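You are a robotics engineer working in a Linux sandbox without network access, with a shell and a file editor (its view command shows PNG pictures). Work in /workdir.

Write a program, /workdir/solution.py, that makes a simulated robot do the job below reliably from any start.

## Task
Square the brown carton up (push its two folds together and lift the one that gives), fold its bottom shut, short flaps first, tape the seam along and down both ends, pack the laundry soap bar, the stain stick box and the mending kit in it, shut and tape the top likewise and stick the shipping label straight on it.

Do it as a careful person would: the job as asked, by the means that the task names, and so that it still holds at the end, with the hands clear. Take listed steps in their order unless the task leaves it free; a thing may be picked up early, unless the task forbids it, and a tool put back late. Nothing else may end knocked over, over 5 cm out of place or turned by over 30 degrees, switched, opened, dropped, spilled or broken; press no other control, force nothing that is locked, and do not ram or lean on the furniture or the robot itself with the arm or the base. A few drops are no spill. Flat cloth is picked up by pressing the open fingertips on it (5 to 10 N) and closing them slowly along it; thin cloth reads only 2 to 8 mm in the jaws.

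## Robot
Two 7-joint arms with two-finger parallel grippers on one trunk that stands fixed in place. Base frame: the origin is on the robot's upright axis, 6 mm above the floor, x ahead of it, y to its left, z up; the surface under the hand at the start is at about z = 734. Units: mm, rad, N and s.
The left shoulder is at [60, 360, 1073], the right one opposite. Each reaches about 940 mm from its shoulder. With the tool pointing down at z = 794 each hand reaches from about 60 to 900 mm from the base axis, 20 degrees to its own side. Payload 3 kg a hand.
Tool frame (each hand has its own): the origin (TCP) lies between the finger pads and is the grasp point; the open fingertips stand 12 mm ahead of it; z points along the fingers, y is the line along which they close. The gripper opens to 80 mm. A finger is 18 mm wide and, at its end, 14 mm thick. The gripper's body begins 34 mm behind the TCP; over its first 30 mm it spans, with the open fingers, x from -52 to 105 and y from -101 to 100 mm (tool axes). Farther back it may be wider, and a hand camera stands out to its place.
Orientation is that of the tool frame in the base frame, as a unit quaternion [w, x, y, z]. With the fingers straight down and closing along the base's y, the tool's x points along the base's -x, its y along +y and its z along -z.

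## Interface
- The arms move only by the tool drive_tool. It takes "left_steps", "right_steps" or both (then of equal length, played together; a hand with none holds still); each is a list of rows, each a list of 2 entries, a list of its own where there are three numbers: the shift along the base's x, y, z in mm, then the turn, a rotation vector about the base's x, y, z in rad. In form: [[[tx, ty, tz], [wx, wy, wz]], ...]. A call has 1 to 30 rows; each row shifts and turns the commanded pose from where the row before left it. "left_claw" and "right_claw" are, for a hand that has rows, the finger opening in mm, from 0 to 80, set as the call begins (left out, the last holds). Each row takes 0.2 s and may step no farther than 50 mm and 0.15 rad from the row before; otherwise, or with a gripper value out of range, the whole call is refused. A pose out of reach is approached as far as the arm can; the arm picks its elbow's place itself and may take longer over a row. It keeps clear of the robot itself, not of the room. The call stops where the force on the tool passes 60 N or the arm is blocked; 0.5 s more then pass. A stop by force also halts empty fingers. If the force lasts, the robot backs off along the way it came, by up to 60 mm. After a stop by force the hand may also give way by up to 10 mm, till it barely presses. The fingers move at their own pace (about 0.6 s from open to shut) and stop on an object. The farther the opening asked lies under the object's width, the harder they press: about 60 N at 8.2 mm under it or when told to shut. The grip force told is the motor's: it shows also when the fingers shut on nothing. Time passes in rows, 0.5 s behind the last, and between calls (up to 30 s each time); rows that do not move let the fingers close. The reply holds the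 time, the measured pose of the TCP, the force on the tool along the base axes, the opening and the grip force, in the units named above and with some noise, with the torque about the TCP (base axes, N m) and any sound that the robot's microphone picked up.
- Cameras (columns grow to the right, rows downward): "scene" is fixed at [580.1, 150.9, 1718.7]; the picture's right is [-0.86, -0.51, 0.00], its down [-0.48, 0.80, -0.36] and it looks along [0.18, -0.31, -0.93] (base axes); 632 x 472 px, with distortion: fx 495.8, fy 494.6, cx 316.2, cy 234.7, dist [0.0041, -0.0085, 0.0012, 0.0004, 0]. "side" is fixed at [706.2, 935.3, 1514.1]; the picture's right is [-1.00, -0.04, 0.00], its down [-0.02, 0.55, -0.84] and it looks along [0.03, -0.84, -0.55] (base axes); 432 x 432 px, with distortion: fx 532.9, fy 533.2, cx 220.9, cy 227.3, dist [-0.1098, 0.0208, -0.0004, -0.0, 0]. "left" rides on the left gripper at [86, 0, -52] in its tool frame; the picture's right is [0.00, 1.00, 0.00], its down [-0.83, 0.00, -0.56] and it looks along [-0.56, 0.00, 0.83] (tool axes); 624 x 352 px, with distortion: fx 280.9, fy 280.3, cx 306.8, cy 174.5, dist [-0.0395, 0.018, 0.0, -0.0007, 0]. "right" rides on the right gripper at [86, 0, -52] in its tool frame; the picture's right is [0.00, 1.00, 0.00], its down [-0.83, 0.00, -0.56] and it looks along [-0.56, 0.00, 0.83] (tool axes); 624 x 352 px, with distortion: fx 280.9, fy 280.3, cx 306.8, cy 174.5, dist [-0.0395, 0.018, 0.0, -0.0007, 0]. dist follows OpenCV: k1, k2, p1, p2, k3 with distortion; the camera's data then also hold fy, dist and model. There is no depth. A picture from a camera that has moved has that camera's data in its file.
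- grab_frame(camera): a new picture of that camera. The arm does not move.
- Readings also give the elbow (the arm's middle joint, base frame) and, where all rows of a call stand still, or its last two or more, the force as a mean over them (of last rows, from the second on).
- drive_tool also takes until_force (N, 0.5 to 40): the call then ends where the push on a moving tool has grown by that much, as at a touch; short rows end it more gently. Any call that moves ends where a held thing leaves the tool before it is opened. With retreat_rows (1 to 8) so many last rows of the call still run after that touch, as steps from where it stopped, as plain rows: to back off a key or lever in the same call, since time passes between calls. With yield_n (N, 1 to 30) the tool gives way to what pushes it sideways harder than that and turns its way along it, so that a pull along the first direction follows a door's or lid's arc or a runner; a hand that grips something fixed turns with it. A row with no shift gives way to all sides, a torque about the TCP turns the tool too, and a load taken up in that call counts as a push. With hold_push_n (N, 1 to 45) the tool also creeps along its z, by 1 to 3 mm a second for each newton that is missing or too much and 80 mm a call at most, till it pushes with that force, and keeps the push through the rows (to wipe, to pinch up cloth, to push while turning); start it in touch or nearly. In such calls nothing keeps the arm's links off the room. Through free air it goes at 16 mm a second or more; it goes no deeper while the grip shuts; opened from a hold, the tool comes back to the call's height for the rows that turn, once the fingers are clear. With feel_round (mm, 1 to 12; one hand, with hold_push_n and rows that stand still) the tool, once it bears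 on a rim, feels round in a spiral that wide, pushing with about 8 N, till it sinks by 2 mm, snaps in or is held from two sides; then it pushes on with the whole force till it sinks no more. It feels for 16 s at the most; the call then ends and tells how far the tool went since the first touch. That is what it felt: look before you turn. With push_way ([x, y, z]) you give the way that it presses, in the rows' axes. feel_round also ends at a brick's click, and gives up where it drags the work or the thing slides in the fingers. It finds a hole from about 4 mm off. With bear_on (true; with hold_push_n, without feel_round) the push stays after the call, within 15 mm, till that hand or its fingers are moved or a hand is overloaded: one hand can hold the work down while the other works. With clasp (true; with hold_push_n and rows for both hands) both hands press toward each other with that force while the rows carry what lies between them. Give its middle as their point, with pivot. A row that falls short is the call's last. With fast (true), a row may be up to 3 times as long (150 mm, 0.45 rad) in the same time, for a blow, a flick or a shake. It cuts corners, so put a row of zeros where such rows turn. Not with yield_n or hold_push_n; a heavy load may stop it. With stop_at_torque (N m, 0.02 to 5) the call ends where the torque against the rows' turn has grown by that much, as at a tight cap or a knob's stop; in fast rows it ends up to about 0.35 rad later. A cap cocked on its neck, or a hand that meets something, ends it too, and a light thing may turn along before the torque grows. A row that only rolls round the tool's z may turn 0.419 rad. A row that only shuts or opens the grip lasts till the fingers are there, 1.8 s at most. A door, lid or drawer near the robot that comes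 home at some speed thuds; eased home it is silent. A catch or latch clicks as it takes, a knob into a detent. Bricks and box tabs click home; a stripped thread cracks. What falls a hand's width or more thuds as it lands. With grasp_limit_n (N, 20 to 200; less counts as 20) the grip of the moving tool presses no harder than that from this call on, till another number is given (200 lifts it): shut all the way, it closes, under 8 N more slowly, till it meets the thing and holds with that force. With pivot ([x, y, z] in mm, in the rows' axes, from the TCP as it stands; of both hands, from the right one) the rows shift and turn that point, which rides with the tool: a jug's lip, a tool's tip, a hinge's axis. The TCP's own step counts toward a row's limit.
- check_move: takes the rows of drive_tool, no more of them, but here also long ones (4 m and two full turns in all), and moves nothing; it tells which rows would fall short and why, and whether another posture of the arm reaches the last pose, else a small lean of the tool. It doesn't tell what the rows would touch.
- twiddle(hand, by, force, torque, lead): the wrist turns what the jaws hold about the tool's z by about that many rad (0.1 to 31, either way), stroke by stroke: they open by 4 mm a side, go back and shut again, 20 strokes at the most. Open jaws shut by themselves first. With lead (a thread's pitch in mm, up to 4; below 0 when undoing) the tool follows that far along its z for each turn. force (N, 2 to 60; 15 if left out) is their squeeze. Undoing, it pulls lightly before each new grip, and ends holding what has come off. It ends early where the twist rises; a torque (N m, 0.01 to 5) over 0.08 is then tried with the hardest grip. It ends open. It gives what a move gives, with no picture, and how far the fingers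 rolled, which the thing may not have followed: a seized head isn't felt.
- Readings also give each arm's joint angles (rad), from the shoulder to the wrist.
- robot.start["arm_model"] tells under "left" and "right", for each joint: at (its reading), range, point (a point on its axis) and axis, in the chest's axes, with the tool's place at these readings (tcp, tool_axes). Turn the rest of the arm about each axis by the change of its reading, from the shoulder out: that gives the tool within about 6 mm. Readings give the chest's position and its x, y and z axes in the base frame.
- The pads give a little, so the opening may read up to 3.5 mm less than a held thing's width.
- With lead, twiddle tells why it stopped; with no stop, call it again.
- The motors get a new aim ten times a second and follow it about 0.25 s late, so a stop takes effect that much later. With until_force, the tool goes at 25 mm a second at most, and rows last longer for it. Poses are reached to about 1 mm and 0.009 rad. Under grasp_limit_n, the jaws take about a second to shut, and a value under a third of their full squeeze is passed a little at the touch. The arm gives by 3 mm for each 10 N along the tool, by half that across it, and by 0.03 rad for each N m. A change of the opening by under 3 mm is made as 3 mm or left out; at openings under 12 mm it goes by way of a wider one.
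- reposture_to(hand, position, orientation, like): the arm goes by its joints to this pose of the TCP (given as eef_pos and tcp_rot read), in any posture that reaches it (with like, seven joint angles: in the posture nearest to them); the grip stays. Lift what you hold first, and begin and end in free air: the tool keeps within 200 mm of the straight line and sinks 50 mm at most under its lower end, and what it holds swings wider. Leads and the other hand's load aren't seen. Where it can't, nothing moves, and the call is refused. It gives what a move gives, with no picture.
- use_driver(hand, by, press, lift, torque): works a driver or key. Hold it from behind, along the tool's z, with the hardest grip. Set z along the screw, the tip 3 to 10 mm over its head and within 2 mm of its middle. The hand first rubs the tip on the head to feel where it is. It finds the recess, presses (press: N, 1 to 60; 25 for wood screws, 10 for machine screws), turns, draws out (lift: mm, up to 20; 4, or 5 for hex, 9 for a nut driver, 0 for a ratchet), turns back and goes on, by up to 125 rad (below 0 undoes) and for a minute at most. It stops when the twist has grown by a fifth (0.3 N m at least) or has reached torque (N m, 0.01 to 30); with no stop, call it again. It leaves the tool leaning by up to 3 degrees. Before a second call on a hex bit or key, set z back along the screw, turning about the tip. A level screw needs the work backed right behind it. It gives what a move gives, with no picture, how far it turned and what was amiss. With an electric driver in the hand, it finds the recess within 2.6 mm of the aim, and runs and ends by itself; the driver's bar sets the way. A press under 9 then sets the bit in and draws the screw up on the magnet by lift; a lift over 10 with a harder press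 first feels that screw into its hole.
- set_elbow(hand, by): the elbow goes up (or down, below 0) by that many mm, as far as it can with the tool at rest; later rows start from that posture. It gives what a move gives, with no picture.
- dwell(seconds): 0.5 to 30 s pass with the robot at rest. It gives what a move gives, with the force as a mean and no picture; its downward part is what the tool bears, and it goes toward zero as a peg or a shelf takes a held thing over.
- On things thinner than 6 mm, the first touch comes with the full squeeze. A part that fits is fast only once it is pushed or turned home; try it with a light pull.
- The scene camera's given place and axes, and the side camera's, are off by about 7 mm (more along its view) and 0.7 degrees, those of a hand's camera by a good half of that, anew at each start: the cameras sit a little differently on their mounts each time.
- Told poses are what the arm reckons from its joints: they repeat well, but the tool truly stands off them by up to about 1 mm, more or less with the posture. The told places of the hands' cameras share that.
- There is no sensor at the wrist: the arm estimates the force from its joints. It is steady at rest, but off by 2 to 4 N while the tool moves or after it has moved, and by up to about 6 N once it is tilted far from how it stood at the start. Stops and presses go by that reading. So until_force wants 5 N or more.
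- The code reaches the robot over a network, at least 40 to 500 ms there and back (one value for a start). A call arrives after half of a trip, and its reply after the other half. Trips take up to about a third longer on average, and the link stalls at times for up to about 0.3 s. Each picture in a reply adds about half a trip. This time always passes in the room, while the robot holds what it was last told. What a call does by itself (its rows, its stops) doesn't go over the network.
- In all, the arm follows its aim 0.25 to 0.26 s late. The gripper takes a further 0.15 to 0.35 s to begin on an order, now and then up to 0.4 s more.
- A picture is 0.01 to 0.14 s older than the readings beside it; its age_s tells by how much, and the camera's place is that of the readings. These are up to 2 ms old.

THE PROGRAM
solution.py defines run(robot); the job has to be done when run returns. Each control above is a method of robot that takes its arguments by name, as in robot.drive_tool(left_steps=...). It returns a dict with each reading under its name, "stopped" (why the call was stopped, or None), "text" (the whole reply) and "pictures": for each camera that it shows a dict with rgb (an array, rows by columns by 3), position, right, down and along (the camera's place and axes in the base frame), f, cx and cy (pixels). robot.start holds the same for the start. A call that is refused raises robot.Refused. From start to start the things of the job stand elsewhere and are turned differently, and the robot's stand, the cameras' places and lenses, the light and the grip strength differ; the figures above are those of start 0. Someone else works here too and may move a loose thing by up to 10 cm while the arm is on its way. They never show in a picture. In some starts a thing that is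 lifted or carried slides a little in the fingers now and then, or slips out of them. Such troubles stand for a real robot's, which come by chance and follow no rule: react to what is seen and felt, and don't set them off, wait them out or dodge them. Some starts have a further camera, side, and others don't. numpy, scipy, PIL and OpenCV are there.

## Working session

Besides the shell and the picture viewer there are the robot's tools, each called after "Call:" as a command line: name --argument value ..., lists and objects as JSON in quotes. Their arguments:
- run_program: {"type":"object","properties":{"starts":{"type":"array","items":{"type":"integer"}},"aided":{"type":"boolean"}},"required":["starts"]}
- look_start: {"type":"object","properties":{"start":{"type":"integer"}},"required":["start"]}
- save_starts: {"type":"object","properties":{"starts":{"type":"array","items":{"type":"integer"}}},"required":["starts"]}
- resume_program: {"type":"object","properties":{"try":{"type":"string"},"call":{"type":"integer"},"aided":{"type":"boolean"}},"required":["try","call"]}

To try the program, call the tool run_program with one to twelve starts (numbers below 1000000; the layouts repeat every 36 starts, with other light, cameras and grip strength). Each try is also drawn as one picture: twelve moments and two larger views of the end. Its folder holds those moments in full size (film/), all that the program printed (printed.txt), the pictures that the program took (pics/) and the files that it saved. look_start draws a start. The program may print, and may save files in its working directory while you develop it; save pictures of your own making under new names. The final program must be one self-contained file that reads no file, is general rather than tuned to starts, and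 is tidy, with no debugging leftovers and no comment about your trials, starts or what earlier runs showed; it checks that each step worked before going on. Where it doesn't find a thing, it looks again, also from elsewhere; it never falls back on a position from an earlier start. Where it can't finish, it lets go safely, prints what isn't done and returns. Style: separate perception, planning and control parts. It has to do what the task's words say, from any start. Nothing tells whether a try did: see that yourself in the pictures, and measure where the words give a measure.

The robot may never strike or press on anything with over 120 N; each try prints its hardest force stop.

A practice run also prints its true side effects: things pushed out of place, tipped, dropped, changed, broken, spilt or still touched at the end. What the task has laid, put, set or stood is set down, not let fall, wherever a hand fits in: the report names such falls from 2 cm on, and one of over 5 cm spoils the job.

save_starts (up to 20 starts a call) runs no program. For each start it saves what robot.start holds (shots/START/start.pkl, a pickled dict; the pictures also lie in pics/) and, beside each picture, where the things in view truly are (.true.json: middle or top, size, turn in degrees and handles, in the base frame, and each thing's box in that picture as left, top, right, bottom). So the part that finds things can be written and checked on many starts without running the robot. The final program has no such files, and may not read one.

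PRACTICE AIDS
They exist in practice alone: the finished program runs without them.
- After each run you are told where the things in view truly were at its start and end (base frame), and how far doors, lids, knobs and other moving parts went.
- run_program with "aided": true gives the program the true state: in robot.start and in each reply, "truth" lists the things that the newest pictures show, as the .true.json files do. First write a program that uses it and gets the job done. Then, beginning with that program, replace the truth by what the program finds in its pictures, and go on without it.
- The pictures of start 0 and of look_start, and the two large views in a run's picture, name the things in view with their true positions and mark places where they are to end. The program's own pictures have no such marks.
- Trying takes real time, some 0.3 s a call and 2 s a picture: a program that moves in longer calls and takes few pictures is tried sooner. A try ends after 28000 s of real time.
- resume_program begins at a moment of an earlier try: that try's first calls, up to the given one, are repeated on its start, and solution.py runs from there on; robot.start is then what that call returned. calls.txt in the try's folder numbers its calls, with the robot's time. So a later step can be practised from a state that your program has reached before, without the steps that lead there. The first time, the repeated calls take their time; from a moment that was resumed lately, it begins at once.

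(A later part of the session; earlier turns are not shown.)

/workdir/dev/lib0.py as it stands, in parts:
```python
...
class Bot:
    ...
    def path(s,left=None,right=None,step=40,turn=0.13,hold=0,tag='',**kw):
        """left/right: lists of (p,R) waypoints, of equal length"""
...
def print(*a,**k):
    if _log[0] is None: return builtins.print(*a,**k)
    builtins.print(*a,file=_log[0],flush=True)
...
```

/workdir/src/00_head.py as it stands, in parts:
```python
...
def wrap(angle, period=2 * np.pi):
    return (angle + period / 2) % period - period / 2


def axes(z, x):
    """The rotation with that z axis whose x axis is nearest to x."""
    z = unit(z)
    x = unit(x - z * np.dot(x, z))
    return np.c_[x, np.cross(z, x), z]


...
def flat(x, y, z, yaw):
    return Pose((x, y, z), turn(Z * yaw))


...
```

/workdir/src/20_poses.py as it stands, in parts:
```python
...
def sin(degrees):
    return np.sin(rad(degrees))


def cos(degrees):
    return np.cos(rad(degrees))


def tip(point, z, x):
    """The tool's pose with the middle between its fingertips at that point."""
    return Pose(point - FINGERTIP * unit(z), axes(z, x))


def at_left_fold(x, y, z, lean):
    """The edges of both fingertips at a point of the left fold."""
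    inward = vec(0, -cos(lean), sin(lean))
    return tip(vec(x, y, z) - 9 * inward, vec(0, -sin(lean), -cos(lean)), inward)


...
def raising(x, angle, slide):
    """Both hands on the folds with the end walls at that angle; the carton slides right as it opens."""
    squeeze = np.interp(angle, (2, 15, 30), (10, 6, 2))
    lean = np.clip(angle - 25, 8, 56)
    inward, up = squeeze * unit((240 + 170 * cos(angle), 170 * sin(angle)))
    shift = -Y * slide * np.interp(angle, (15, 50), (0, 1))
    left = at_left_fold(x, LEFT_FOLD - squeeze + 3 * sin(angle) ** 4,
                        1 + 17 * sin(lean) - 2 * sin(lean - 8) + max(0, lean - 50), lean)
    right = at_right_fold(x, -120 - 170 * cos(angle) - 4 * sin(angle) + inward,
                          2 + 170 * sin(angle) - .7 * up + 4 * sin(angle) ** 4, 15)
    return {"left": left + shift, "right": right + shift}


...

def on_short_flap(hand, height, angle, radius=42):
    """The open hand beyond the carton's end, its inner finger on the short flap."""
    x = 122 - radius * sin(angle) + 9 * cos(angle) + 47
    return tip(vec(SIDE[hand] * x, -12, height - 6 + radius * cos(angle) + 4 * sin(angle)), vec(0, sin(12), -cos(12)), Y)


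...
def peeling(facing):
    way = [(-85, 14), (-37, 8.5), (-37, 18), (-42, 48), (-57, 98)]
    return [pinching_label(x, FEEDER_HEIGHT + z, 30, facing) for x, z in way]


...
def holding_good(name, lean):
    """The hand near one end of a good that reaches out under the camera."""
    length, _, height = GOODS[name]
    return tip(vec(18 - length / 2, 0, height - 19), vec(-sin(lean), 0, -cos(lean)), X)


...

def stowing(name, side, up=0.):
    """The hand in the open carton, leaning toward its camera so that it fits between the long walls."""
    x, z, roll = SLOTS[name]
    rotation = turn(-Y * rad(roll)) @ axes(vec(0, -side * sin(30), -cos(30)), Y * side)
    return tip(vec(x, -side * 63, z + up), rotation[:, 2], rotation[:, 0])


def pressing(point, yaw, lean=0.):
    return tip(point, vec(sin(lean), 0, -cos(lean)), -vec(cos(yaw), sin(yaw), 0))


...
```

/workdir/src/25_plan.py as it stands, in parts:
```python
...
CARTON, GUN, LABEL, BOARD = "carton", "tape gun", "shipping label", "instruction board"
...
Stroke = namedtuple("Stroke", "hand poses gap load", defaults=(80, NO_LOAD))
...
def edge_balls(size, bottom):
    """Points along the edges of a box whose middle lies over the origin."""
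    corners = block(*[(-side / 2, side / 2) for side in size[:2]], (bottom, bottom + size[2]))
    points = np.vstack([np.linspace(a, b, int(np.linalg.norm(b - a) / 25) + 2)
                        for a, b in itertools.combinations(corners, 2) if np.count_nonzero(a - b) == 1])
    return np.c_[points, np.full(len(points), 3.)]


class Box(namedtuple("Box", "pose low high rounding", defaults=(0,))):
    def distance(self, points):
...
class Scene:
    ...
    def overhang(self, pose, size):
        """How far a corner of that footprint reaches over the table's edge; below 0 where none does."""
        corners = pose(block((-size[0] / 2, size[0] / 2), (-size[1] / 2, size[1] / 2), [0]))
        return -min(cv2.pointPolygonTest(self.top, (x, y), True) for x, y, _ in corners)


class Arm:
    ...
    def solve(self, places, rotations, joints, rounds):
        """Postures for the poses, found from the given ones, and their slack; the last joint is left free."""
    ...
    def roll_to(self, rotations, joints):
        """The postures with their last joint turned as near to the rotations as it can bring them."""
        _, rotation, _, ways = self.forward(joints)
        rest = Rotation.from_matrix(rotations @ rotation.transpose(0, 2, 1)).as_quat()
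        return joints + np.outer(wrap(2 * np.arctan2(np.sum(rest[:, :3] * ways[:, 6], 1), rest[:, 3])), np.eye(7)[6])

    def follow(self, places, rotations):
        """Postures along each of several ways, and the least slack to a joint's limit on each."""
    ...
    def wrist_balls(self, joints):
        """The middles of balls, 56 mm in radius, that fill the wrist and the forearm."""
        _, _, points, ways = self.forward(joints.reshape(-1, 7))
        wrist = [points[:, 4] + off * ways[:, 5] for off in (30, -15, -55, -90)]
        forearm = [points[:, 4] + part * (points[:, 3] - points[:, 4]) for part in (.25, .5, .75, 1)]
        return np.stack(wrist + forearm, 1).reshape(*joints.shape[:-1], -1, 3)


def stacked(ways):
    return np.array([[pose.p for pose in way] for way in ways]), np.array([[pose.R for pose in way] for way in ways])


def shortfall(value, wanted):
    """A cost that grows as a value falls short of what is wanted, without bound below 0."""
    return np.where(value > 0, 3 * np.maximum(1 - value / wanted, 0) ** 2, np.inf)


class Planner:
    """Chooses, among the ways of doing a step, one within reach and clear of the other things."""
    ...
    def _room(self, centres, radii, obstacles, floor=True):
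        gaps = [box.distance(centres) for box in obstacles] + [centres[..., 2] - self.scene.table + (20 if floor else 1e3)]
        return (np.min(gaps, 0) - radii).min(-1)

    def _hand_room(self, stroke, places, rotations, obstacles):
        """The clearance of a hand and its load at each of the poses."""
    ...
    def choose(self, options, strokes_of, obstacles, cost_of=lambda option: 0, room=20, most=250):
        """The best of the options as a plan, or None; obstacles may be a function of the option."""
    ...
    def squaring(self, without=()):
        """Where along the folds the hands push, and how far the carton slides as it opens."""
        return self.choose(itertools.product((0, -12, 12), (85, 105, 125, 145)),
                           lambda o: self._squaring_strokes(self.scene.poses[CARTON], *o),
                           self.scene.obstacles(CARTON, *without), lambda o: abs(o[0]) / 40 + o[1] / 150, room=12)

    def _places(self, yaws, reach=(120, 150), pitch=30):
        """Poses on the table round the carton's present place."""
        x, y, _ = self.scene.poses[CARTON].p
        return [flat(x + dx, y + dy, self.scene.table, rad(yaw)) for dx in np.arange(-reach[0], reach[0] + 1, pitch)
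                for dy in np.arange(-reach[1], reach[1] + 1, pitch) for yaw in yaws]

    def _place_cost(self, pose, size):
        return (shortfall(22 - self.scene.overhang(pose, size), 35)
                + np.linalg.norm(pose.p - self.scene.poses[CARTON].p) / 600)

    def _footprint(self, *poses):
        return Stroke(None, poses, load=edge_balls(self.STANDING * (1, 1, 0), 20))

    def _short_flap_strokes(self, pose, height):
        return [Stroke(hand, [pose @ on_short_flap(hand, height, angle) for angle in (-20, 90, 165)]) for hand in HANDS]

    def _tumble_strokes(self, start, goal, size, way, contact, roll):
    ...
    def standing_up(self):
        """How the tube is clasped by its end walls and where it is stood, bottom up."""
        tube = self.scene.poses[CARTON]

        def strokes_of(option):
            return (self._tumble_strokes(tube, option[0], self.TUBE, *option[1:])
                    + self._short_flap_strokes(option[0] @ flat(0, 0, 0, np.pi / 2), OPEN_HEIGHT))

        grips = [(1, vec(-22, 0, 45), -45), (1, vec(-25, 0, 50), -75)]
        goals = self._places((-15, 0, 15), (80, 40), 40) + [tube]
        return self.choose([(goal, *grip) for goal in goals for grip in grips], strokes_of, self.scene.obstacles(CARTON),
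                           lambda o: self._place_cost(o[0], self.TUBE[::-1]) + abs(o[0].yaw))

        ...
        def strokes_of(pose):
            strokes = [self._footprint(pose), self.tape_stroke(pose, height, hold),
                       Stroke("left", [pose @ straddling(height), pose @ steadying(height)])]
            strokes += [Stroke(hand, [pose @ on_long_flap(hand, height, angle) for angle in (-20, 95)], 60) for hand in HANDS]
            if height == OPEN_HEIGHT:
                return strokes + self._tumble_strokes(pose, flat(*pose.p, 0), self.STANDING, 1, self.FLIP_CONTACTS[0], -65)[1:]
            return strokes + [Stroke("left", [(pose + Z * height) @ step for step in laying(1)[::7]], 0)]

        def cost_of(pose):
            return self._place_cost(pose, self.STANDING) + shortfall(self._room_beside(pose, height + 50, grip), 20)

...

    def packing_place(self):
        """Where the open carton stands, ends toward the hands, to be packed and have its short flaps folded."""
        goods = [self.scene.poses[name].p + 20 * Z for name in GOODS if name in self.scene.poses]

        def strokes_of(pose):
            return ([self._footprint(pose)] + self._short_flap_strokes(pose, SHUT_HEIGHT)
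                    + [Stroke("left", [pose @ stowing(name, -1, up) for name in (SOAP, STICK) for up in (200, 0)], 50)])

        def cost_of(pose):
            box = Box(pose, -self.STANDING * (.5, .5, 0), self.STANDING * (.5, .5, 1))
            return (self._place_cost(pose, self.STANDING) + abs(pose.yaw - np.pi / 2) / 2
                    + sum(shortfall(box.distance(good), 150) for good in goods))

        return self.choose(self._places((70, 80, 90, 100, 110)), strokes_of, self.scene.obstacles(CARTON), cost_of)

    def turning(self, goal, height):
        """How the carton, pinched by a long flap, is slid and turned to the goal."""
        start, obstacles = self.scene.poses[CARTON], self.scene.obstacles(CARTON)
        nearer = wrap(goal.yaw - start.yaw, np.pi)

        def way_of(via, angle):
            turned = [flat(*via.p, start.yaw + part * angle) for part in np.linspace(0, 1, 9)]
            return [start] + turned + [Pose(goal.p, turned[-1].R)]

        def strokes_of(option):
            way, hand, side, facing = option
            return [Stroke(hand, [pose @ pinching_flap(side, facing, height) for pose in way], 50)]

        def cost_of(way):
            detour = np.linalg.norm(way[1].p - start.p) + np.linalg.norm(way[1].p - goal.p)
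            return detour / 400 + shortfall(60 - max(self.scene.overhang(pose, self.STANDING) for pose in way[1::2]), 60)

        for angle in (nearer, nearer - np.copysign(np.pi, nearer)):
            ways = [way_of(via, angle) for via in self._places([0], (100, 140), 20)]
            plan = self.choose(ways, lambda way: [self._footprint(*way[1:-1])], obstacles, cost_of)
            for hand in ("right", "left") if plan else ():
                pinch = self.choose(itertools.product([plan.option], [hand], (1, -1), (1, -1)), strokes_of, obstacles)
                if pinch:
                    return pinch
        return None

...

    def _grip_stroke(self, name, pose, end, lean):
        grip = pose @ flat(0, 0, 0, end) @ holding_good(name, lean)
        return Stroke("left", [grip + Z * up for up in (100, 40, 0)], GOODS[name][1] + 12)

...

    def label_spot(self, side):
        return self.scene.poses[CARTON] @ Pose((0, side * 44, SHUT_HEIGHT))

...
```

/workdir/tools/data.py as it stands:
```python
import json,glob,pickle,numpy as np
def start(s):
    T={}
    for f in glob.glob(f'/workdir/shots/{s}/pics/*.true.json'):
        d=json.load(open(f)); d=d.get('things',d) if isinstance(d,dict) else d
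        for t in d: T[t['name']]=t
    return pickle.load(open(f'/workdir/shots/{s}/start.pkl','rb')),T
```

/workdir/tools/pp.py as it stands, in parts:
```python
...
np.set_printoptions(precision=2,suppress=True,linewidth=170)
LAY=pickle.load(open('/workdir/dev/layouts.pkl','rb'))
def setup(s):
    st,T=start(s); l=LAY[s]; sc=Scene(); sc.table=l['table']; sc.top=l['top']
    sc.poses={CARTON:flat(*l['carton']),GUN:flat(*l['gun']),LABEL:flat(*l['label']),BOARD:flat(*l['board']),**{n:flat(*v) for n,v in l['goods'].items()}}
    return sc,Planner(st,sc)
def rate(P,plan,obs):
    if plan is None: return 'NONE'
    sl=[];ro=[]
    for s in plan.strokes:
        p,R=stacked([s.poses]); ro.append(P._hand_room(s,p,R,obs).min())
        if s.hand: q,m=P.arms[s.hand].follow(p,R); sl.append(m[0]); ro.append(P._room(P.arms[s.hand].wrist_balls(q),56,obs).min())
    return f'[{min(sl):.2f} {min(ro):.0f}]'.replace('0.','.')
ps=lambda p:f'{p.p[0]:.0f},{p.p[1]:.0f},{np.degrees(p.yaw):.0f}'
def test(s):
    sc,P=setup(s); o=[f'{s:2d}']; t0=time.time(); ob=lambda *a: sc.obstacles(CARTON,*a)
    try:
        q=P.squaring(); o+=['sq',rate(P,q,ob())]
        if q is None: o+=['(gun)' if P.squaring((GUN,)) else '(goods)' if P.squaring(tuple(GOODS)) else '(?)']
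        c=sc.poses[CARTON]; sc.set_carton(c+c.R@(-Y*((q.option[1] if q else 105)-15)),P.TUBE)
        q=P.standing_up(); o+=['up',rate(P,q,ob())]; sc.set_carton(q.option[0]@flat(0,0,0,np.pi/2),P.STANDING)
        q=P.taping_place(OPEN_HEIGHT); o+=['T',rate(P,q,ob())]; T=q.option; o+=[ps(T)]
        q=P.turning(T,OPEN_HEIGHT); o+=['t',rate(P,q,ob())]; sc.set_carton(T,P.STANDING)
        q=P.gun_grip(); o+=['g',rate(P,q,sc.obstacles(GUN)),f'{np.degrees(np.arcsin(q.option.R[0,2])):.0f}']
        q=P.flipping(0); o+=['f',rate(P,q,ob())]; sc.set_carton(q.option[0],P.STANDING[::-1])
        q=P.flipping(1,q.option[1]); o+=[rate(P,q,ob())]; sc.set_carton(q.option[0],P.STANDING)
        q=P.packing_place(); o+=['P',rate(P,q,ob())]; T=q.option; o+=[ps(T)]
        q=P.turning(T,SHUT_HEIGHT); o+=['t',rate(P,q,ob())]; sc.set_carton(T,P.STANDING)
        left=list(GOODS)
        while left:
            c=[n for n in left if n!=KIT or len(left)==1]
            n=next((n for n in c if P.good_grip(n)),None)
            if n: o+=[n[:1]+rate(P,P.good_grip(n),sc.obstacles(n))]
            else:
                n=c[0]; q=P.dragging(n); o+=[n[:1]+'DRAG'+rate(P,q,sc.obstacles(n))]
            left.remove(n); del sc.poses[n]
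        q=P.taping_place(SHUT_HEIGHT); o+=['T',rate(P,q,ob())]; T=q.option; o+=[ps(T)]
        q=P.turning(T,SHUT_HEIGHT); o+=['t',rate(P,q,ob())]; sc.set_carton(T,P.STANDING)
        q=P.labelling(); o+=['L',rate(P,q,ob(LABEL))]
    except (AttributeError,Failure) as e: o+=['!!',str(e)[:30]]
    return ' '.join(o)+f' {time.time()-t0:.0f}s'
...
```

```bash
cd /workdir && cat > dev/why.py <<'E'
_choose=Planner.choose
def choose_why(self,options,strokes_of,obstacles,cost_of=lambda o:0,**kw):
    options=list(options); r=_choose(self,options,strokes_of,obstacles,cost_of,**kw)
    if (r is None and WHY) or WHY>1:
        import sys
        ok=[o for o in options if np.isfinite(cost_of(o))] if r is None else [r.option]
        print('   WHY',sys._getframe(1).f_code.co_name,len(ok),'of',len(options))
        if ok:
            ok=ok[::max(1,len(ok)//300)]; S=[strokes_of(o) for o in ok]; cols=[]; Q=[]
            for same in zip(*S):
                s=same[0]; p,R=stacked([x.poses for x in same]); ro=self._hand_room(s,p,R,obstacles); m=np.ones(len(p)); w=np.full(ro.shape,99.); q=None
                if s.hand: q,m=self.arms[s.hand].follow(p,R); w=self._room(self.arms[s.hand].wrist_balls(q),56,obstacles)
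                cols.append((ro,m,w,q,s.hand))
            k=np.argmax(np.min([np.minimum(np.minimum(c[0].min(1),c[2].min(1))/20,c[1]/.4) for c in cols],0))
            for ro,m,w,q,h in cols:
                t=''
                if h:
                    a=self.arms[h]; sl=np.minimum(q[k]-a.low-(0,0,0,.25,0,0,0),a.high-q[k]); i,j=np.unravel_index(sl.argmin(),sl.shape); t=f'slack {m[k]:.2f} pose{i} j{j+1} q={np.round(q[k,i],2)} wrist {w[k].min():.0f}@{w[k].argmin()}'
                print(f'      {h} room {ro[k].min():.0f}@{ro[k].argmin()}',t)
    return r
Planner.choose=choose_why
E
python3 - <<'E'
s=open('/workdir/tools/pp.py').read()
s=s.replace("LAY=pickle","import os; WHY=int(os.environ.get('WHY',0)); exec(open('/workdir/dev/why.py').read())\nLAY=pickle")
s=s.replace("Pool(2)","Pool(1 if WHY else 2)")
open('/workdir/tools/pp.py','w').write(s)
E
WHY=1 OMP_NUM_THREADS=1 python3 tools/pp.py 0 2 3
```

```text
 0 sq [.09 10] up [.52 20] T [.33 19] 698,-127,-10 t [.87 280] g [.83 86] 0 f [.65 19] [.64 26] P NONE !! 'NoneType' object has no attri 6s
 2 sq NONE (?) up [.80 13] T [.29 20] 611,-192,10 t [.65 242] g [.91 86] 0 f [.68 37] [.75 20] P [.47 48] 521,-192,90 t [.76 196] l[.76 22] s[.45 55] m[.73 13] T [.36 61] 611,-192,10 t [.72 197] L NONE 8s
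 3 sq NONE (goods) up NONE !! 'NoneType' object has no attri 1s
   WHY packing_place 269 of 495
      None room 108@0 
      left room 99@2 slack -1.00 pose1 j4 q=[ 0.66  1.4   0.17  0.34 -0.07  1.58  0.54] wrist 210@2
      right room 91@2 slack 0.95 pose0 j4 q=[-0.04  0.35 -0.16  2.09  0.06  0.92 -0.07] wrist 215@2
      left room 61@1 slack -1.00 pose3 j2 q=[ 0.59  1.31  0.5   0.8   0.03  1.27 -2.61] wrist 194@3
   WHY squaring 12 of 12
      left room 9@6 slack -0.22 pose2 j7 q=[ 0.46  0.86  0.18  1.7  -0.05  0.49  2.29] wrist 37@6
      right room -2@0 slack 0.91 pose7 j4 q=[ 0.37  0.38 -0.05  2.13  0.03  0.64  0.2 ] wrist 137@0
   WHY squaring 12 of 12
      left room 9@6 slack -0.22 pose2 j7 q=[ 0.46  0.86  0.18  1.7  -0.05  0.49  2.29] wrist 37@6
      right room 62@0 slack 0.91 pose7 j4 q=[ 0.37  0.38 -0.05  2.13  0.03  0.64  0.2 ] wrist 188@0
   WHY squaring 12 of 12
      left room 25@6 slack -0.22 pose2 j7 q=[ 0.46  0.86  0.18  1.7  -0.05  0.49  2.29] wrist 87@6
      right room -2@0 slack 0.91 pose7 j4 q=[ 0.37  0.38 -0.05  2.13  0.03  0.64  0.2 ] wrist 137@0
   WHY labelling 2 of 2
      left room 44@1 slack -1.00 pose0 j5 q=[ 0.36  0.5  -0.01  2.18 -2.86  0.59  1.44] wrist 211@1
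   WHY squaring 12 of 12
      left room 9@6 slack 0.01 pose2 j7 q=[ 0.51  1.35  0.13  0.75 -0.01  0.98  2.06] wrist 39@6
      right room 62@0 slack 0.94 pose0 j2 q=[-0.07  0.79 -0.05  1.74  0.48  0.69 -0.45] wrist 183@0
   WHY squaring 12 of 12
      left room 9@6 slack 0.01 pose2 j7 q=[ 0.51  1.35  0.13  0.75 -0.01  0.98  2.06] wrist 39@6
      right room 62@0 slack 0.94 pose0 j2 q=[-0.07  0.79 -0.05  1.74  0.48  0.69 -0.45] wrist 183@0
   WHY standing_up 72 of 92
      None room 89@1 
      left room 23@0 slack 0.45 pose4 j7 q=[0.34 1.2  0.23 1.04 1.68 1.11 1.63] wrist 93@1
      right room 65@0 slack 0.46 pose5 j7 q=[-0.39  1.16 -0.1   1.09  1.36  1.95  1.62] wrist 112@0
      left room 147@2 slack -1.00 pose0 j4 q=[ 0.55  1.26  0.17  0.3  -0.05  1.74  0.61] wrist 269@2
      right room 183@2 slack 1.10 pose2 j2 q=[-0.03  0.63 -0.1   1.62  0.04  1.11 -0.14] wrist 326@2
```

```bash
cd /workdir && cat > tools/ed.py <<'E'
def sub(f,*pairs):
    p='/workdir/'+f; s=open(p).read()
    for a,b in zip(pairs[::2],pairs[1::2]):
        assert s.count(a)==1,(f,s.count(a),a[:70]); s=s.replace(a,b)
    open(p,'w').write(s)
def cut(f,a,b,new):
    p='/workdir/'+f; s=open(p).read(); assert s.count(a)==1,(f,s.count(a),a)
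    i=s.index(a); j=len(s) if b is None else s.index(b,i+len(a)); open(p,'w').write(s[:i]+new+s[j:])
E
PYTHONPATH=tools python3 - <<'E'
from ed import *
sub('src/20_poses.py','''    inward = vec(0, -cos(lean), sin(lean))
    return tip(vec(x, y, z) - 9 * inward, vec(0, -sin(lean), -cos(lean)), inward)''','''    outward = vec(0, cos(lean), -sin(lean))
    return tip(vec(x, y, z) + 9 * outward, vec(0, -sin(lean), -cos(lean)), outward)''',
'lean = np.clip(angle - 25, 8, 56)','''lean = np.clip(angle - 51, 8, 38)
    height = max(1 + 17 * sin(lean), 28 + 104 * sin(lean) - 81 * cos(lean))''',
'''at_left_fold(x, LEFT_FOLD - squeeze + 3 * sin(angle) ** 4,
                        1 + 17 * sin(lean) - 2 * sin(lean - 8) + max(0, lean - 50), lean)''','at_left_fold(x, LEFT_FOLD - squeeze + 3 * sin(angle) ** 4 - max(height - 8, 0) * cos(angle), height, lean)',
'def on_short_flap(hand, height, angle, radius=42):','def on_short_flap(hand, facing, height, angle, radius=42):',
'''    return tip(vec(SIDE[hand] * x, -12, height - 6 + radius * cos(angle) + 4 * sin(angle)), vec(0, sin(12), -cos(12)), Y)''',
'''    z = height - 6 + radius * cos(angle) + 4 * sin(angle)
    return tip(vec(SIDE[hand] * x, -12 * facing, z), vec(0, facing * sin(12), -cos(12)), Y * facing)''')
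sub('src/25_plan.py','(85, 105, 125, 145)','(85, 110, 135, 160)',
'''    def _short_flap_strokes(self, pose, height):
        return [Stroke(hand, [pose @ on_short_flap(hand, height, angle) for angle in (-20, 90, 165)]) for hand in HANDS]
''','''    def _distance(self, hand, point):
        return np.linalg.norm((point - self.arms[hand].points[1])[:2])

    def short_flap_facing(self, hand, pose):
        """A hand that has far to reach turns its camera away, so as to lean toward the robot."""
        return -1 if self._distance(hand, pose(X * SIDE[hand] * 130)) > 690 else 1

    def _short_flap_strokes(self, pose, height):
        return [Stroke(hand, [pose @ on_short_flap(hand, self.short_flap_facing(hand, pose), height, angle)
                              for angle in (-20, 90, 165)]) for hand in HANDS]
''','self._places((-15, 0, 15), (80, 40), 40)','self._places((-10, 0, 15, 30), (80, 80), 40)')
cut('src/25_plan.py','    def packing_place','    def turning','''    def packing_place(self):
        """Where the open carton stands to be packed and have its short flaps folded, and which hand packs."""
        goods = [self.scene.poses[name].p + 20 * Z for name in GOODS if name in self.scene.poses]

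        def strokes_of(option):
            pose, hand = option
            return ([self._footprint(pose)] + self._short_flap_strokes(pose, SHUT_HEIGHT)
                    + [Stroke(hand, [pose @ stowing(name, up) for name in (SOAP, STICK) for up in (200, 0)], 50)])

        def cost_of(option):
            pose, hand = option
            box = Box(pose, -self.STANDING * (.5, .5, 0), self.STANDING * (.5, .5, 1))
            return (self._place_cost(pose, self.STANDING) + abs(pose.yaw - np.pi / 2) / 2
                    + shortfall(770 - self._distance(hand, pose.p), 10) + shortfall(960 - self._distance("left", pose.p), 10)
                    + sum(shortfall(box.distance(good), 170) + max(self._distance(hand, good) - 790, 0) / 150 for good in goods))

        return self.choose(itertools.product(self._places((75, 90, 105, 120)), HANDS), strokes_of, self.scene.obstacles(CARTON), cost_of)

''')
cut('src/25_plan.py','    def _grip_stroke','    def label_spot','''    def _grip_stroke(self, hand, name, pose, end, lean):
        grip = pose @ flat(0, 0, 0, end) @ holding_good(name, lean)
        return Stroke(hand, [grip + Z * up for up in (100, 40, 0)], GOODS[name][1] + 12)

    def good_grip(self, hand, name):
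        return self.choose(self.GRIPS, lambda o: [self._grip_stroke(hand, name, self.scene.poses[name], *o)],
                           self.scene.obstacles(name), lambda o: -o[1] / 15, room=10)

    def dragging(self, packer, name):
        """How a good that the packing hand cannot take is drawn, by a press on its top, to where it can."""
        pose, size, obstacles = self.scene.poses[name], GOODS[name], self.scene.obstacles(name)
        outline = edge_balls(size * (1, 1, 0), 15)

        def strokes_of(option):
            shift, grip = option
            return [Stroke(None, [pose + part * shift for part in np.linspace(.2, 1, 5)], load=outline),
                    self._grip_stroke(packer, name, pose + shift, *grip)]

        def cost_of(option):
            return np.linalg.norm(option[0]) / 80 - option[1][1] / 30 + shortfall(-self.scene.overhang(pose + option[0], size), 15)

        def press_of(option):
            return [Stroke(option[0], [pressing(pose.p + Z * size[2] + part * plan.option[0], *option[1:]) for part in (0, .5, 1)], 14)]

        shifts = [length * vec(cos(way), sin(way), 0) for length in range(30, 241, 30) for way in range(0, 360, 15)]
        plan = self.choose(itertools.product(shifts, self.GRIPS), strokes_of, obstacles, cost_of, room=18)
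        return plan and self.choose(itertools.product(HANDS, range(-180, 180, 20), (0, 10)), press_of, obstacles,
                                    lambda o: abs(o[1]) / 300 + o[2] / 10)

''')
sub('src/20_poses.py','def stowing(name, side, up=0.):','def stowing(name, up=0.):','axes(vec(0, -side * sin(30), -cos(30)), Y * side)','axes(vec(0, sin(30), -cos(30)), -Y)','vec(x, -side * 63, z + up)','vec(x, 63, z + up)')
sub('tools/pp.py',"    return sc,Planner","    for n in (CARTON,LABEL): sc.poses[n]=flat(*sc.poses[n].p,wrap(sc.poses[n].yaw,np.pi))\n    return sc,Planner",
"o+=['P',rate(P,q,ob())]; T=q.option; o+=[ps(T)]","o+=['P',rate(P,q,ob())]; T,h=q.option; o+=[ps(T),h[0].upper()]","if P.good_grip(n)","if P.good_grip(h,n)","rate(P,P.good_grip(n)","rate(P,P.good_grip(h,n)","P.dragging(n)","P.dragging(h,n)")
E
OMP_NUM_THREADS=1 python3 tools/pp.py
```

```text
 0 sq [.41 6] up [.44 21] T [.37 19] 708,-112,-10 t [.75 244] g [.83 86] 0 f [.63 19] [.63 21] P [.43 48] 738,-232,90 R t [.70 129] l[.67 3] s[.50 43] mDRAG[.60 16] T [.36 100] 708,-172,-10 t [.75 175] L NONE 9s
 1 sq [.63 7] up [.81 13] T [.29 11] 567,-143,20 t [.59 248] g [.82 53] 0 f [.56 28] [.76 20] P [.46 37] 567,-143,90 L t [.98 183] l[.37 14] s[.42 27] mDRAG[.77 12] T [.36 77] 567,-143,20 t [.56 232] L NONE 9s
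 2 sq NONE (gun) up [.84 13] T [.29 20] 611,-192,10 t [.65 242] g [.91 86] 0 f [.68 37] [.75 20] P [.41 44] 611,-192,90 R t [.62 173] l[.81 4] s[.88 31] m[.58 13] T [.36 61] 611,-192,10 t [.62 196] L NONE 9s
 3 sq NONE (goods) up [.40 23] !! the tape gun is out of reach 1s
 4 sq NONE (?) up [.62 19] T [.29 13] 589,-249,10 t [.63 228] g [.75 86] 0 f [.73 23] [.74 21] P [.40 61] 619,-309,75 R t [.56 166] l[.61 20] s[.48 33] m[.57 13] T [.36 100] 589,-249,10 t [.58 195] L [.24 44] 9s
 5 sq [.60 10] up [.52 24] T [.27 43] 653,-227,0 t [.83 263] g [.92 86] 0 f [.49 38] [.68 29] P [.38 61] 653,-227,90 R t [.91 194] l[.72 19] s[.74 48] mDRAG[.57 15] T [.35 91] 653,-227,0 t [.73 218] L [.44 44] 9s
 6 sq [.41 1] up [.45 12] T [.38 22] 687,-40,-10 t [.82 236] g [.99 86] 0 f [.77 22] [.76 23] P [.49 27] 627,-70,90 L t [.78 128] s[.54 31] lDRAG[.87 5] mDRAG[.79 12] T [.39 99] 687,-100,-10 t [.86 231] L NONE 9s
 7 sq NONE (gun) up [.77 12] T [.29 16] 575,-266,10 t [.77 196] g [.87 86] 0 f [.73 31] [.72 22] P [.37 53] 575,-296,75 R t [.44 163] l[.23 19] s[.72 34] m[.60 15] T [.35 54] 575,-296,10 t [.44 232] L [.79 44] 8s
 8 sq [.46 11] up [.55 11] T [.28 44] 592,-231,10 t [.60 261] g [1.04 86] 0 f [.68 39] [.77 30] P [.39 55] 592,-201,90 R t [.91 203] l[.83 8] s[.79 18] mDRAG[.75 34] T [.35 100] 592,-231,10 t [.53 232] L [.29 44] 10s
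 9 sq NONE (?) up NONE !! 'NoneType' object has no attri 1s
10 sq [.44 2] up [.53 13] T [.26 42] 646,-238,0 t [.79 251] g [.87 86] 0 f [.49 38] [.67 33] P [.36 61] 646,-238,90 R t [.89 179] s[.67 13] lDRAGNONE m[.60 26] T [.34 100] 646,-238,0 t [.69 215] L [.51 44] 8s
11 sq NONE (goods) up [.78 18] T [.29 31] 570,-133,20 t [.65 246] g [.85 86] 0 f [.49 38] [.61 31] P [.55 61] 540,-163,90 L t [1.01 167] l[.71 30] s[.60 24] mDRAG[.66 15] T [.36 100] 570,-133,20 t [.45 232] L [.27 44] 9s
12 sq [.69 14] up [.87 17] T [.31 47] 589,-256,10 t [.56 260] g [.91 86] 0 f [.66 53] [.66 43] P [.44 60] 589,-256,75 R t [.52 187] l[.84 10] s[.73 44] mDRAG[.86 38] T [.37 100] 589,-256,10 t [.52 232] L NONE 9s
13 sq [.52 16] up [.65 20] T [.25 47] 624,-279,0 t [.66 256] g [1.01 86] 0 f [.49 41] [.50 24] P [.43 61] 624,-279,75 R t [.61 200] l[.91 11] s[.72 24] mDRAG[.84 11] T [.32 100] 624,-279,0 t [.61 223] L [.43 44] 9s
14 sq NONE (?) up [.43 6] T [.30 27] 583,-260,10 t [.60 223] g [.78 86] 0 f [.73 23] [.64 20] P [.40 51] 643,-320,75 R t [.55 147] l[.55 19] s[.91 31] m[.66 21] T [.35 77] 643,-260,0 t [.66 141] L [.80 44] 9s
15 sq [.41 4] up [.63 16] T [.29 19] 699,-206,-10 t [.65 239] g [.91 86] 0 f [.56 19] [.56 24] P [.39 61] 639,-326,75 R t [.64 133] l[.85 14] s[.80 42] mDRAG[.53 22] T [.35 99] 639,-266,0 t [.64 232] L [.55 44] 8s
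16 sq NONE (gun) up [.34 6] T [.31 22] 704,-172,-10 t [.74 246] g [.68 86] 0 f [.59 27] [.59 23] P [.41 61] 704,-232,90 R t [.85 159] l[.43 29] s[.53 40] mDRAG[.83 10] T [.43 72] 704,-112,-10 t [.90 231] L [.56 44] 8s
17 sq NONE (?) up [.48 19] T [.25 23] 643,-236,0 t [.82 218] g [.59 86] 0 f [.74 23] [.60 30] P [.39 61] 643,-326,75 R t [.66 139] l[.89 7] s[.93 64] mDRAG[.66 14] T [.13 100] 583,-206,0 t [.66 228] L [.68 44] 10s
18 sq [.53 16] up [.52 20] T [.27 45] 647,-248,0 t [.78 257] g [.94 86] 0 f [.46 38] [.65 35] P [.35 61] 647,-248,90 R t [.87 191] l[.90 11] s[.71 25] mDRAG[.85 10] T [.35 97] 647,-248,0 t [.69 207] L [.49 44] 10s
19 sq [.64 4] up [.64 19] T [.30 26] 704,-192,-10 t [.82 244] g [1.00 86] 0 f [.58 28] [.58 28] P [.28 16] 614,-102,90 L t [.94 146] s[.67 16] lDRAG[.96 12] mDRAG[.86 11] T [.43 54] 704,-102,-10 t [.77 231] L NONE 9s
20 sq NONE (?) up [.66 18] T [.30 25] 575,-273,10 t [.52 252] g [.96 86] 0 f [.62 31] [.77 37] P [.41 61] 575,-273,75 R t [.46 193] l[1.00 12] s[.86 24] m[.65 11] T [.36 93] 575,-273,10 t [.46 232] L NONE 9s
21 sq NONE (goods) up [.65 18] T [.29 28] 585,-251,10 t [.58 238] g [.96 86] 0 f [.66 26] [.77 22] P [.43 51] 615,-281,75 R t [.52 159] l[.85 9] s[1.02 41] mDRAG[.93 30] T [.38 50] 555,-311,10 t [.59 211] L [.79 44] 10s
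22 sq NONE (?) up [.60 21] T [.31 25] 558,-183,20 t [.61 244] g [.92 86] 0 f [.53 42] [.65 32] P [.47 60] 528,-183,90 L t [.92 177] l[.70 15] s[.59 29] mDRAG[.72 12] T [.37 100] 558,-183,20 t [.74 232] L [.61 44] 10s
23 sq NONE (gun) up [.66 9] T [.40 19] 694,0,-10 t [1.03 278] g [.61 86] 0 f [.53 31] [.67 22] P [.33 25] 664,-30,90 L t [.88 209] l[.97 3] s[.90 27] m[.72 9] T [.36 100] 694,0,-10 t [1.07 231] L NONE 7s
24 sq [.63 15] up [.74 37] T [.19 13] 595,-295,0 t [.45 243] g [.74 86] 0 f [.57 21] [.71 22] P [.39 61] 595,-295,75 R t [.51 182] l[.58 18] s[.87 43] mDRAG[.90 12] T [.36 77] 595,-235,10 t [.51 169] L [.79 44] 8s
25 sq NONE (gun) up [.90 6] T [.29 28] 668,-83,-10 t [.89 209] g [.97 86] 0 f [.62 29] [.65 28] P [.59 36] 608,-83,90 L t [.78 171] l[.46 26] s[.55 20] m[.96 31] T [.41 35] 698,-83,-10 t [.74 132] L [.71 44] 9s
26 sq [.72 17] up [.61 24] T [.40 19] 691,-48,-10 t [.90 258] g [1.00 86] 0 f [.76 20] [.59 31] P [.43 32] 601,-108,90 L t [.71 140] l[.93 15] s[.65 63] mDRAG[.43 13] T [.40 63] 661,-48,0 t [.71 171] L NONE 10s
27 sq NONE (goods) up [.49 28] T [.27 31] 648,-242,0 t [.78 243] g [.88 86] 0 f [.47 29] [.48 24] P [.46 61] 648,-272,75 R t [.70 169] l[.88 12] s[.52 3] mDRAG[.84 27] T [.35 100] 648,-242,0 t [.70 223] L [.82 44] 9s
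28 sq NONE (?) up [.53 16] T [.28 31] 616,-173,10 t [.73 237] g [1.03 86] 0 f [.50 25] [.77 20] P [.58 25] 556,-143,90 L t [1.02 170] s[.85 9] lDRAG[.77 34] mDRAG[1.05 41] T [.35 100] 616,-173,10 t [.53 210] L NONE 10s
29 sq [.37 12] up [.48 28] T [.30 37] 598,-228,10 t [.69 233] g [.94 86] 0 f [.66 25] [.66 36] P [.42 49] 718,-228,90 R t [.86 142] l[.54 24] s[.48 35] m[.06 3] T [.36 100] 658,-198,0 t [.96 166] L [.78 44] 10s
30 sq NONE (goods) up [.43 32] T [.36 22] 708,-122,-10 t [.73 264] g [.75 86] 0 f [.45 21] [.46 23] P [.39 57] 708,-242,90 R t [.92 138] s[.53 39] lDRAGNONE mDRAG[.65 57] T [.36 100] 708,-152,-10 t [.73 207] L [.59 44] 9s
31 sq [.47 12] up [.47 22] T [.26 23] 545,-290,10 t [.71 184] g [.94 86] 0 f [.68 25] [.55 21] P [.35 49] 635,-350,75 R t [.65 66] l[.98 0] s[1.04 34] mDRAG[.80 13] T [.40 20] 545,-230,20 t [.46 185] L [.53 44] 9s
32 sq NONE (gun) up [.54 7] T [.33 37] 709,-155,-10 t [.78 230] g [1.00 86] 0 f [.60 30] [.60 29] P [.41 25] 589,-125,90 L t [.99 146] l[.98 19] s[.95 47] m[.82 22] T [.36 100] 619,-155,10 t [.65 232] L NONE 9s
33 sq [.67 3] up [.75 30] T [.28 20] 662,-188,0 t [.49 228] g [1.03 86] 0 f [.73 24] [.59 19] P [.40 49] 722,-248,90 R t [.85 89] l[.89 23] s[.48 72] mDRAG[.73 15] T [.35 26] 692,-188,-10 t [.72 155] L [.39 44] 8s
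34 sq [.63 9] up [.53 19] T [.33 16] 712,-158,-10 t [.77 252] g [.76 86] 0 f [.56 28] [.66 22] P [.43 61] 652,-188,90 R t [.76 173] l[.62 14] s[.78 28] mDRAG[.97 13] T [.35 92] 652,-218,0 t [.74 204] L [.51 44] 9s
35 sq [.66 11] up [.65 11] T [.26 28] 691,-218,-10 t [.71 245] g [.92 86] 0 f [.56 28] [.59 26] P [.40 61] 661,-218,90 R t [.76 195] l[.92 8] s[.76 24] mDRAG[.93 10] T [.35 94] 661,-188,0 t [.76 175] L [.55 44] 9s
```

```bash
cd /workdir && WHY=1 OMP_NUM_THREADS=1 python3 tools/pp.py 0 1 3 9 10 12 > /tmp/o.txt; grep -A1 'WHY labelling' /tmp/o.txt; grep -A1 'WHY gun' /tmp/o.txt;  grep -A5 'WHY stand' /tmp/o.txt; grep -A2 'WHY drag' /tmp/o.txt
cat > /tmp/t.py <<'E'
import sys; sys.path[:0]=['/workdir/tools']
from pp import *
for s in (0,1,2,12,4,5):
    sc,P=setup(s); a=P.arms['left']
    p,R=stacked([[sc.poses[LABEL]@x for x in peeling(1)]])
    for seed in (a.EASY,a.EASY+[0,0,0,0,0,1.5,0]):
        q=a.roll_to(R[:,0],seed[None]); print(s,*a.solve(p[:,0],R[:,0],q,40))
print(a.zero,a.axes,a.points)
E
python3 /tmp/t.py; grep -h "q " runs/02[2-6]/log.txt | head -8
```

```text
   WHY labelling 2 of 2
      left room 44@1 slack -1.00 pose0 j6 q=[ 0.51  1.04 -0.27  1.68 -0.02 -0.58 -1.29] wrist 64@1
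--
   WHY labelling 2 of 2
      left room 44@1 slack -2.00 pose5 j7 q=[ 0.86  0.26 -0.07  2.39  2.86  0.9  -5.64] wrist 226@1
--
   WHY labelling 2 of 2
      left room 44@1 slack -1.00 pose0 j6 q=[-0.36  1.12  0.8   1.93 -0.   -0.58  0.73] wrist 84@1
   WHY gun_grip 4 of 4
      right room 86@1 slack -1.00 pose1 j4 q=[-0.27  1.54 -0.04  0.31  0.04  1.27 -0.95] wrist 206@1
   WHY standing_up 202 of 202
      None room 66@2 
      left room 13@0 slack -1.00 pose5 j2 q=[0.25 1.68 1.33 0.59 0.28 0.91 1.95] wrist 63@0
      right room 24@5 slack 0.44 pose5 j7 q=[-0.56  1.16 -0.14  1.06  1.39  2.    1.64] wrist 84@5
      left room 166@2 slack -1.00 pose1 j4 q=[ 0.82  1.4  -0.05  0.18 -0.07  1.34 -2.53] wrist 247@2
      right room 128@2 slack 1.11 pose2 j2 q=[-0.15  0.62 -0.19  1.61  0.09  1.13 -0.19] wrist 300@2
   WHY dragging 768 of 768
      None room 30@1 
      right room 25@2 slack 0.44 pose2 j4 q=[ 0.17  1.27  0.04  0.79 -0.03  1.17 -3.  ] wrist -3@2
0 [[ 0.47  1.04 -0.21  1.68  0.01 -0.58 -1.37]] [-1.]
0 [[ 0.52  1.05 -0.29  1.68 -0.03 -0.58 -1.27]] [-1.]
1 [[ 0.27  0.31 -0.14  2.45  2.83  0.69 -4.53]] [0.03]
1 [[  0.4    0.32  -0.26   2.46   2.82   0.7  -10.77]] [0.04]
2 [[ 0.17  0.5   0.17  2.18 -2.85  0.61  1.33]] [0.01]
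2 [[-0.    0.52  0.33  2.19 -2.84  0.63  1.24]] [0.03]
12 [[-0.31  1.08  0.72  1.93 -0.08 -0.58 -2.28]] [-1.]
12 [[ 0.38  0.73 -0.04  1.73  2.58  0.41 -4.28]] [0.28]
4 [[ 0.32  0.63  0.17  1.92 -2.61  0.51  1.13]] [0.25]
4 [[ 0.29  0.63  0.2   1.92 -2.61  0.52  1.11]] [0.25]
5 [[ 0.33  0.61  0.02  1.95 -2.43  0.54  1.13]] [0.44]
5 [[ 0.3   0.61  0.05  1.95 -2.43  0.55  1.11]] [0.44]
[ 0.14 -0.28  0.15  2.48  0.05  0.94  0.25] [[ 0.    0.   -1.  ]
 [ 0.14  0.99  0.  ]
 [ 0.27 -0.04 -0.96]
 [ 0.27  0.96  0.04]
 [-0.78  0.2   0.59]
 [ 0.25  0.97  0.  ]
 [-0.   -0.    1.  ]] [[  59.99  359.92 1072.9 ]
 [  59.99  359.92 1072.9 ]
 [ -25.61  371.89 1376.8 ]
 [  50.5   349.22 1399.2 ]
 [ 397.02  256.62 1239.3 ]
 [ 397.02  256.62 1239.3 ]
 [ 482.33  234.84 1132.3 ]]grep: runs/02[2-6]/log.txt: No such file or directory
```

```bash
cd /workdir && ls runs | tail -15 | tr '\n' ' '; for d in $(ls -d runs/* | sort -V | sed -n 22,26p); do echo $d; grep -h "|l.* q " $d/log.txt | cut -c1-130 | sed -n '1p;3p;$p'; done 2>&1 | head -30; ls $(./last)
```

```text
024_start74 025_start38 025_start74 026_start74 027_start2 027_start74 028_start2 028_start74 029_start5 029_start74 029_start9 030_start2 031_start2 032_start2 033_start2 runs/024_start2
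grep: runs/024_start2/log.txt: No such file or directory
runs/024_start38
grep: runs/024_start38/log.txt: No such file or directory
runs/024_start74
grep: runs/024_start74/log.txt: No such file or directory
runs/025_start38
runs/025_start74
calls.txt
film
film.png
kit.pkl
kit.png
kit_in.pkl
kit_in.png
log.txt
pics
printed.txt
soap.pkl
soap.png
soap_in.pkl
soap_in.png
solution.py
stick.pkl
stick.png
stick_in.pkl
stick_in.png
```

```bash
cd /workdir && for d in runs/02[0-3]*; do echo $d; cat $d/log.txt $d/printed.txt 2>/dev/null| grep -h "|l.* q " | cut -c1-120 | sed -n '1p;3p;$p'; done 2>&1 | head -30; grep -h "|r.* q " runs/017*/log.txt | sed 's/.*|r/|r/' | head -3
```

```text
runs/020_start2
runs/021_start2
[6]  t=441.6 |l 569,-79,1003 e 0.0,0.0,0.0 F -1.0,-0.3,-2.1 g60 q 0.5,0.3,0.1,1.9,0.8,0.6,-1.5 
[10]  t=448.2 |l 655,-95,1039 e 0.0,0.0,0.0 F -0.4,-2.1,-1.6 g60 q 0.6,1.1,0.0,0.4,0.2,1.8,-0.5 
[14]  t=455.1 |l 630,166,830 e -0.0,0.2,-0.6 F -1.4,1.2,-0.7 g60 q 1.7,1.4,-1.2,2.2,2.6,0.6,-1.3 
runs/022_start2
[1]  t=459.7 |l 640,164,824 e 0.8,0.0,-0.3 F -1.1,0.1,0.6 g24 q 1.8,1.6,-1.2,2.2,2.9,0.6,-2.9 
[6]  t=469.4 |l 681,156,823 e 2.6,-0.8,8.8 F 6.4,-0.8,18.7 g0 q 1.6,1.5,-1.2,2.0,2.9,0.5,-3.0 
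[12]  t=475.2 |l 660,159,904 e 1.1,-0.8,0.2 F -0.8,0.0,-1.5 g0 q 1.7,1.3,-1.3,2.2,2.6,0.6,-2.9 
runs/023_start2
[2]  t=482.2 |l 544,-101,1002 e 0.2,0.3,0.7 F -0.5,1.8,-1.0 g0 q 2.1,1.4,-1.4,2.1,1.2,0.3,-1.2 
[6]  t=485.4 |l 535,-101,977 e 0.2,0.4,1.1 F -0.8,1.4,-1.6 g0 q 2.1,1.3,-1.4,2.0,1.2,0.5,-1.3 
[18]  t=496.8 |l 493,-101,1028 e 1.0,0.7,1.1 F 0.1,0.6,-1.6 g14 q 2.2,1.1,-1.6,2.0,1.0,0.9,-1.3 
|r 570,-183,938 e 0.4,-0.5,2.1 F -0.3,-2.4,9.1 g60 q 0.7,0.2,-0.5,2.3,0.8,0.8,-1.9 
|r 571,-183,936 e 0.8,-0.8,4.8 F -2.2,-1.8,13.9 g60 q 0.7,0.2,-0.5,2.3,0.8,0.8,-1.9 
|r 571,-183,936 e 0.8,-0.7,4.8 F -2.3,-1.7,13.8 g60 q 0.7,0.2,-0.5,2.3,0.8,0.8,-1.9 
```

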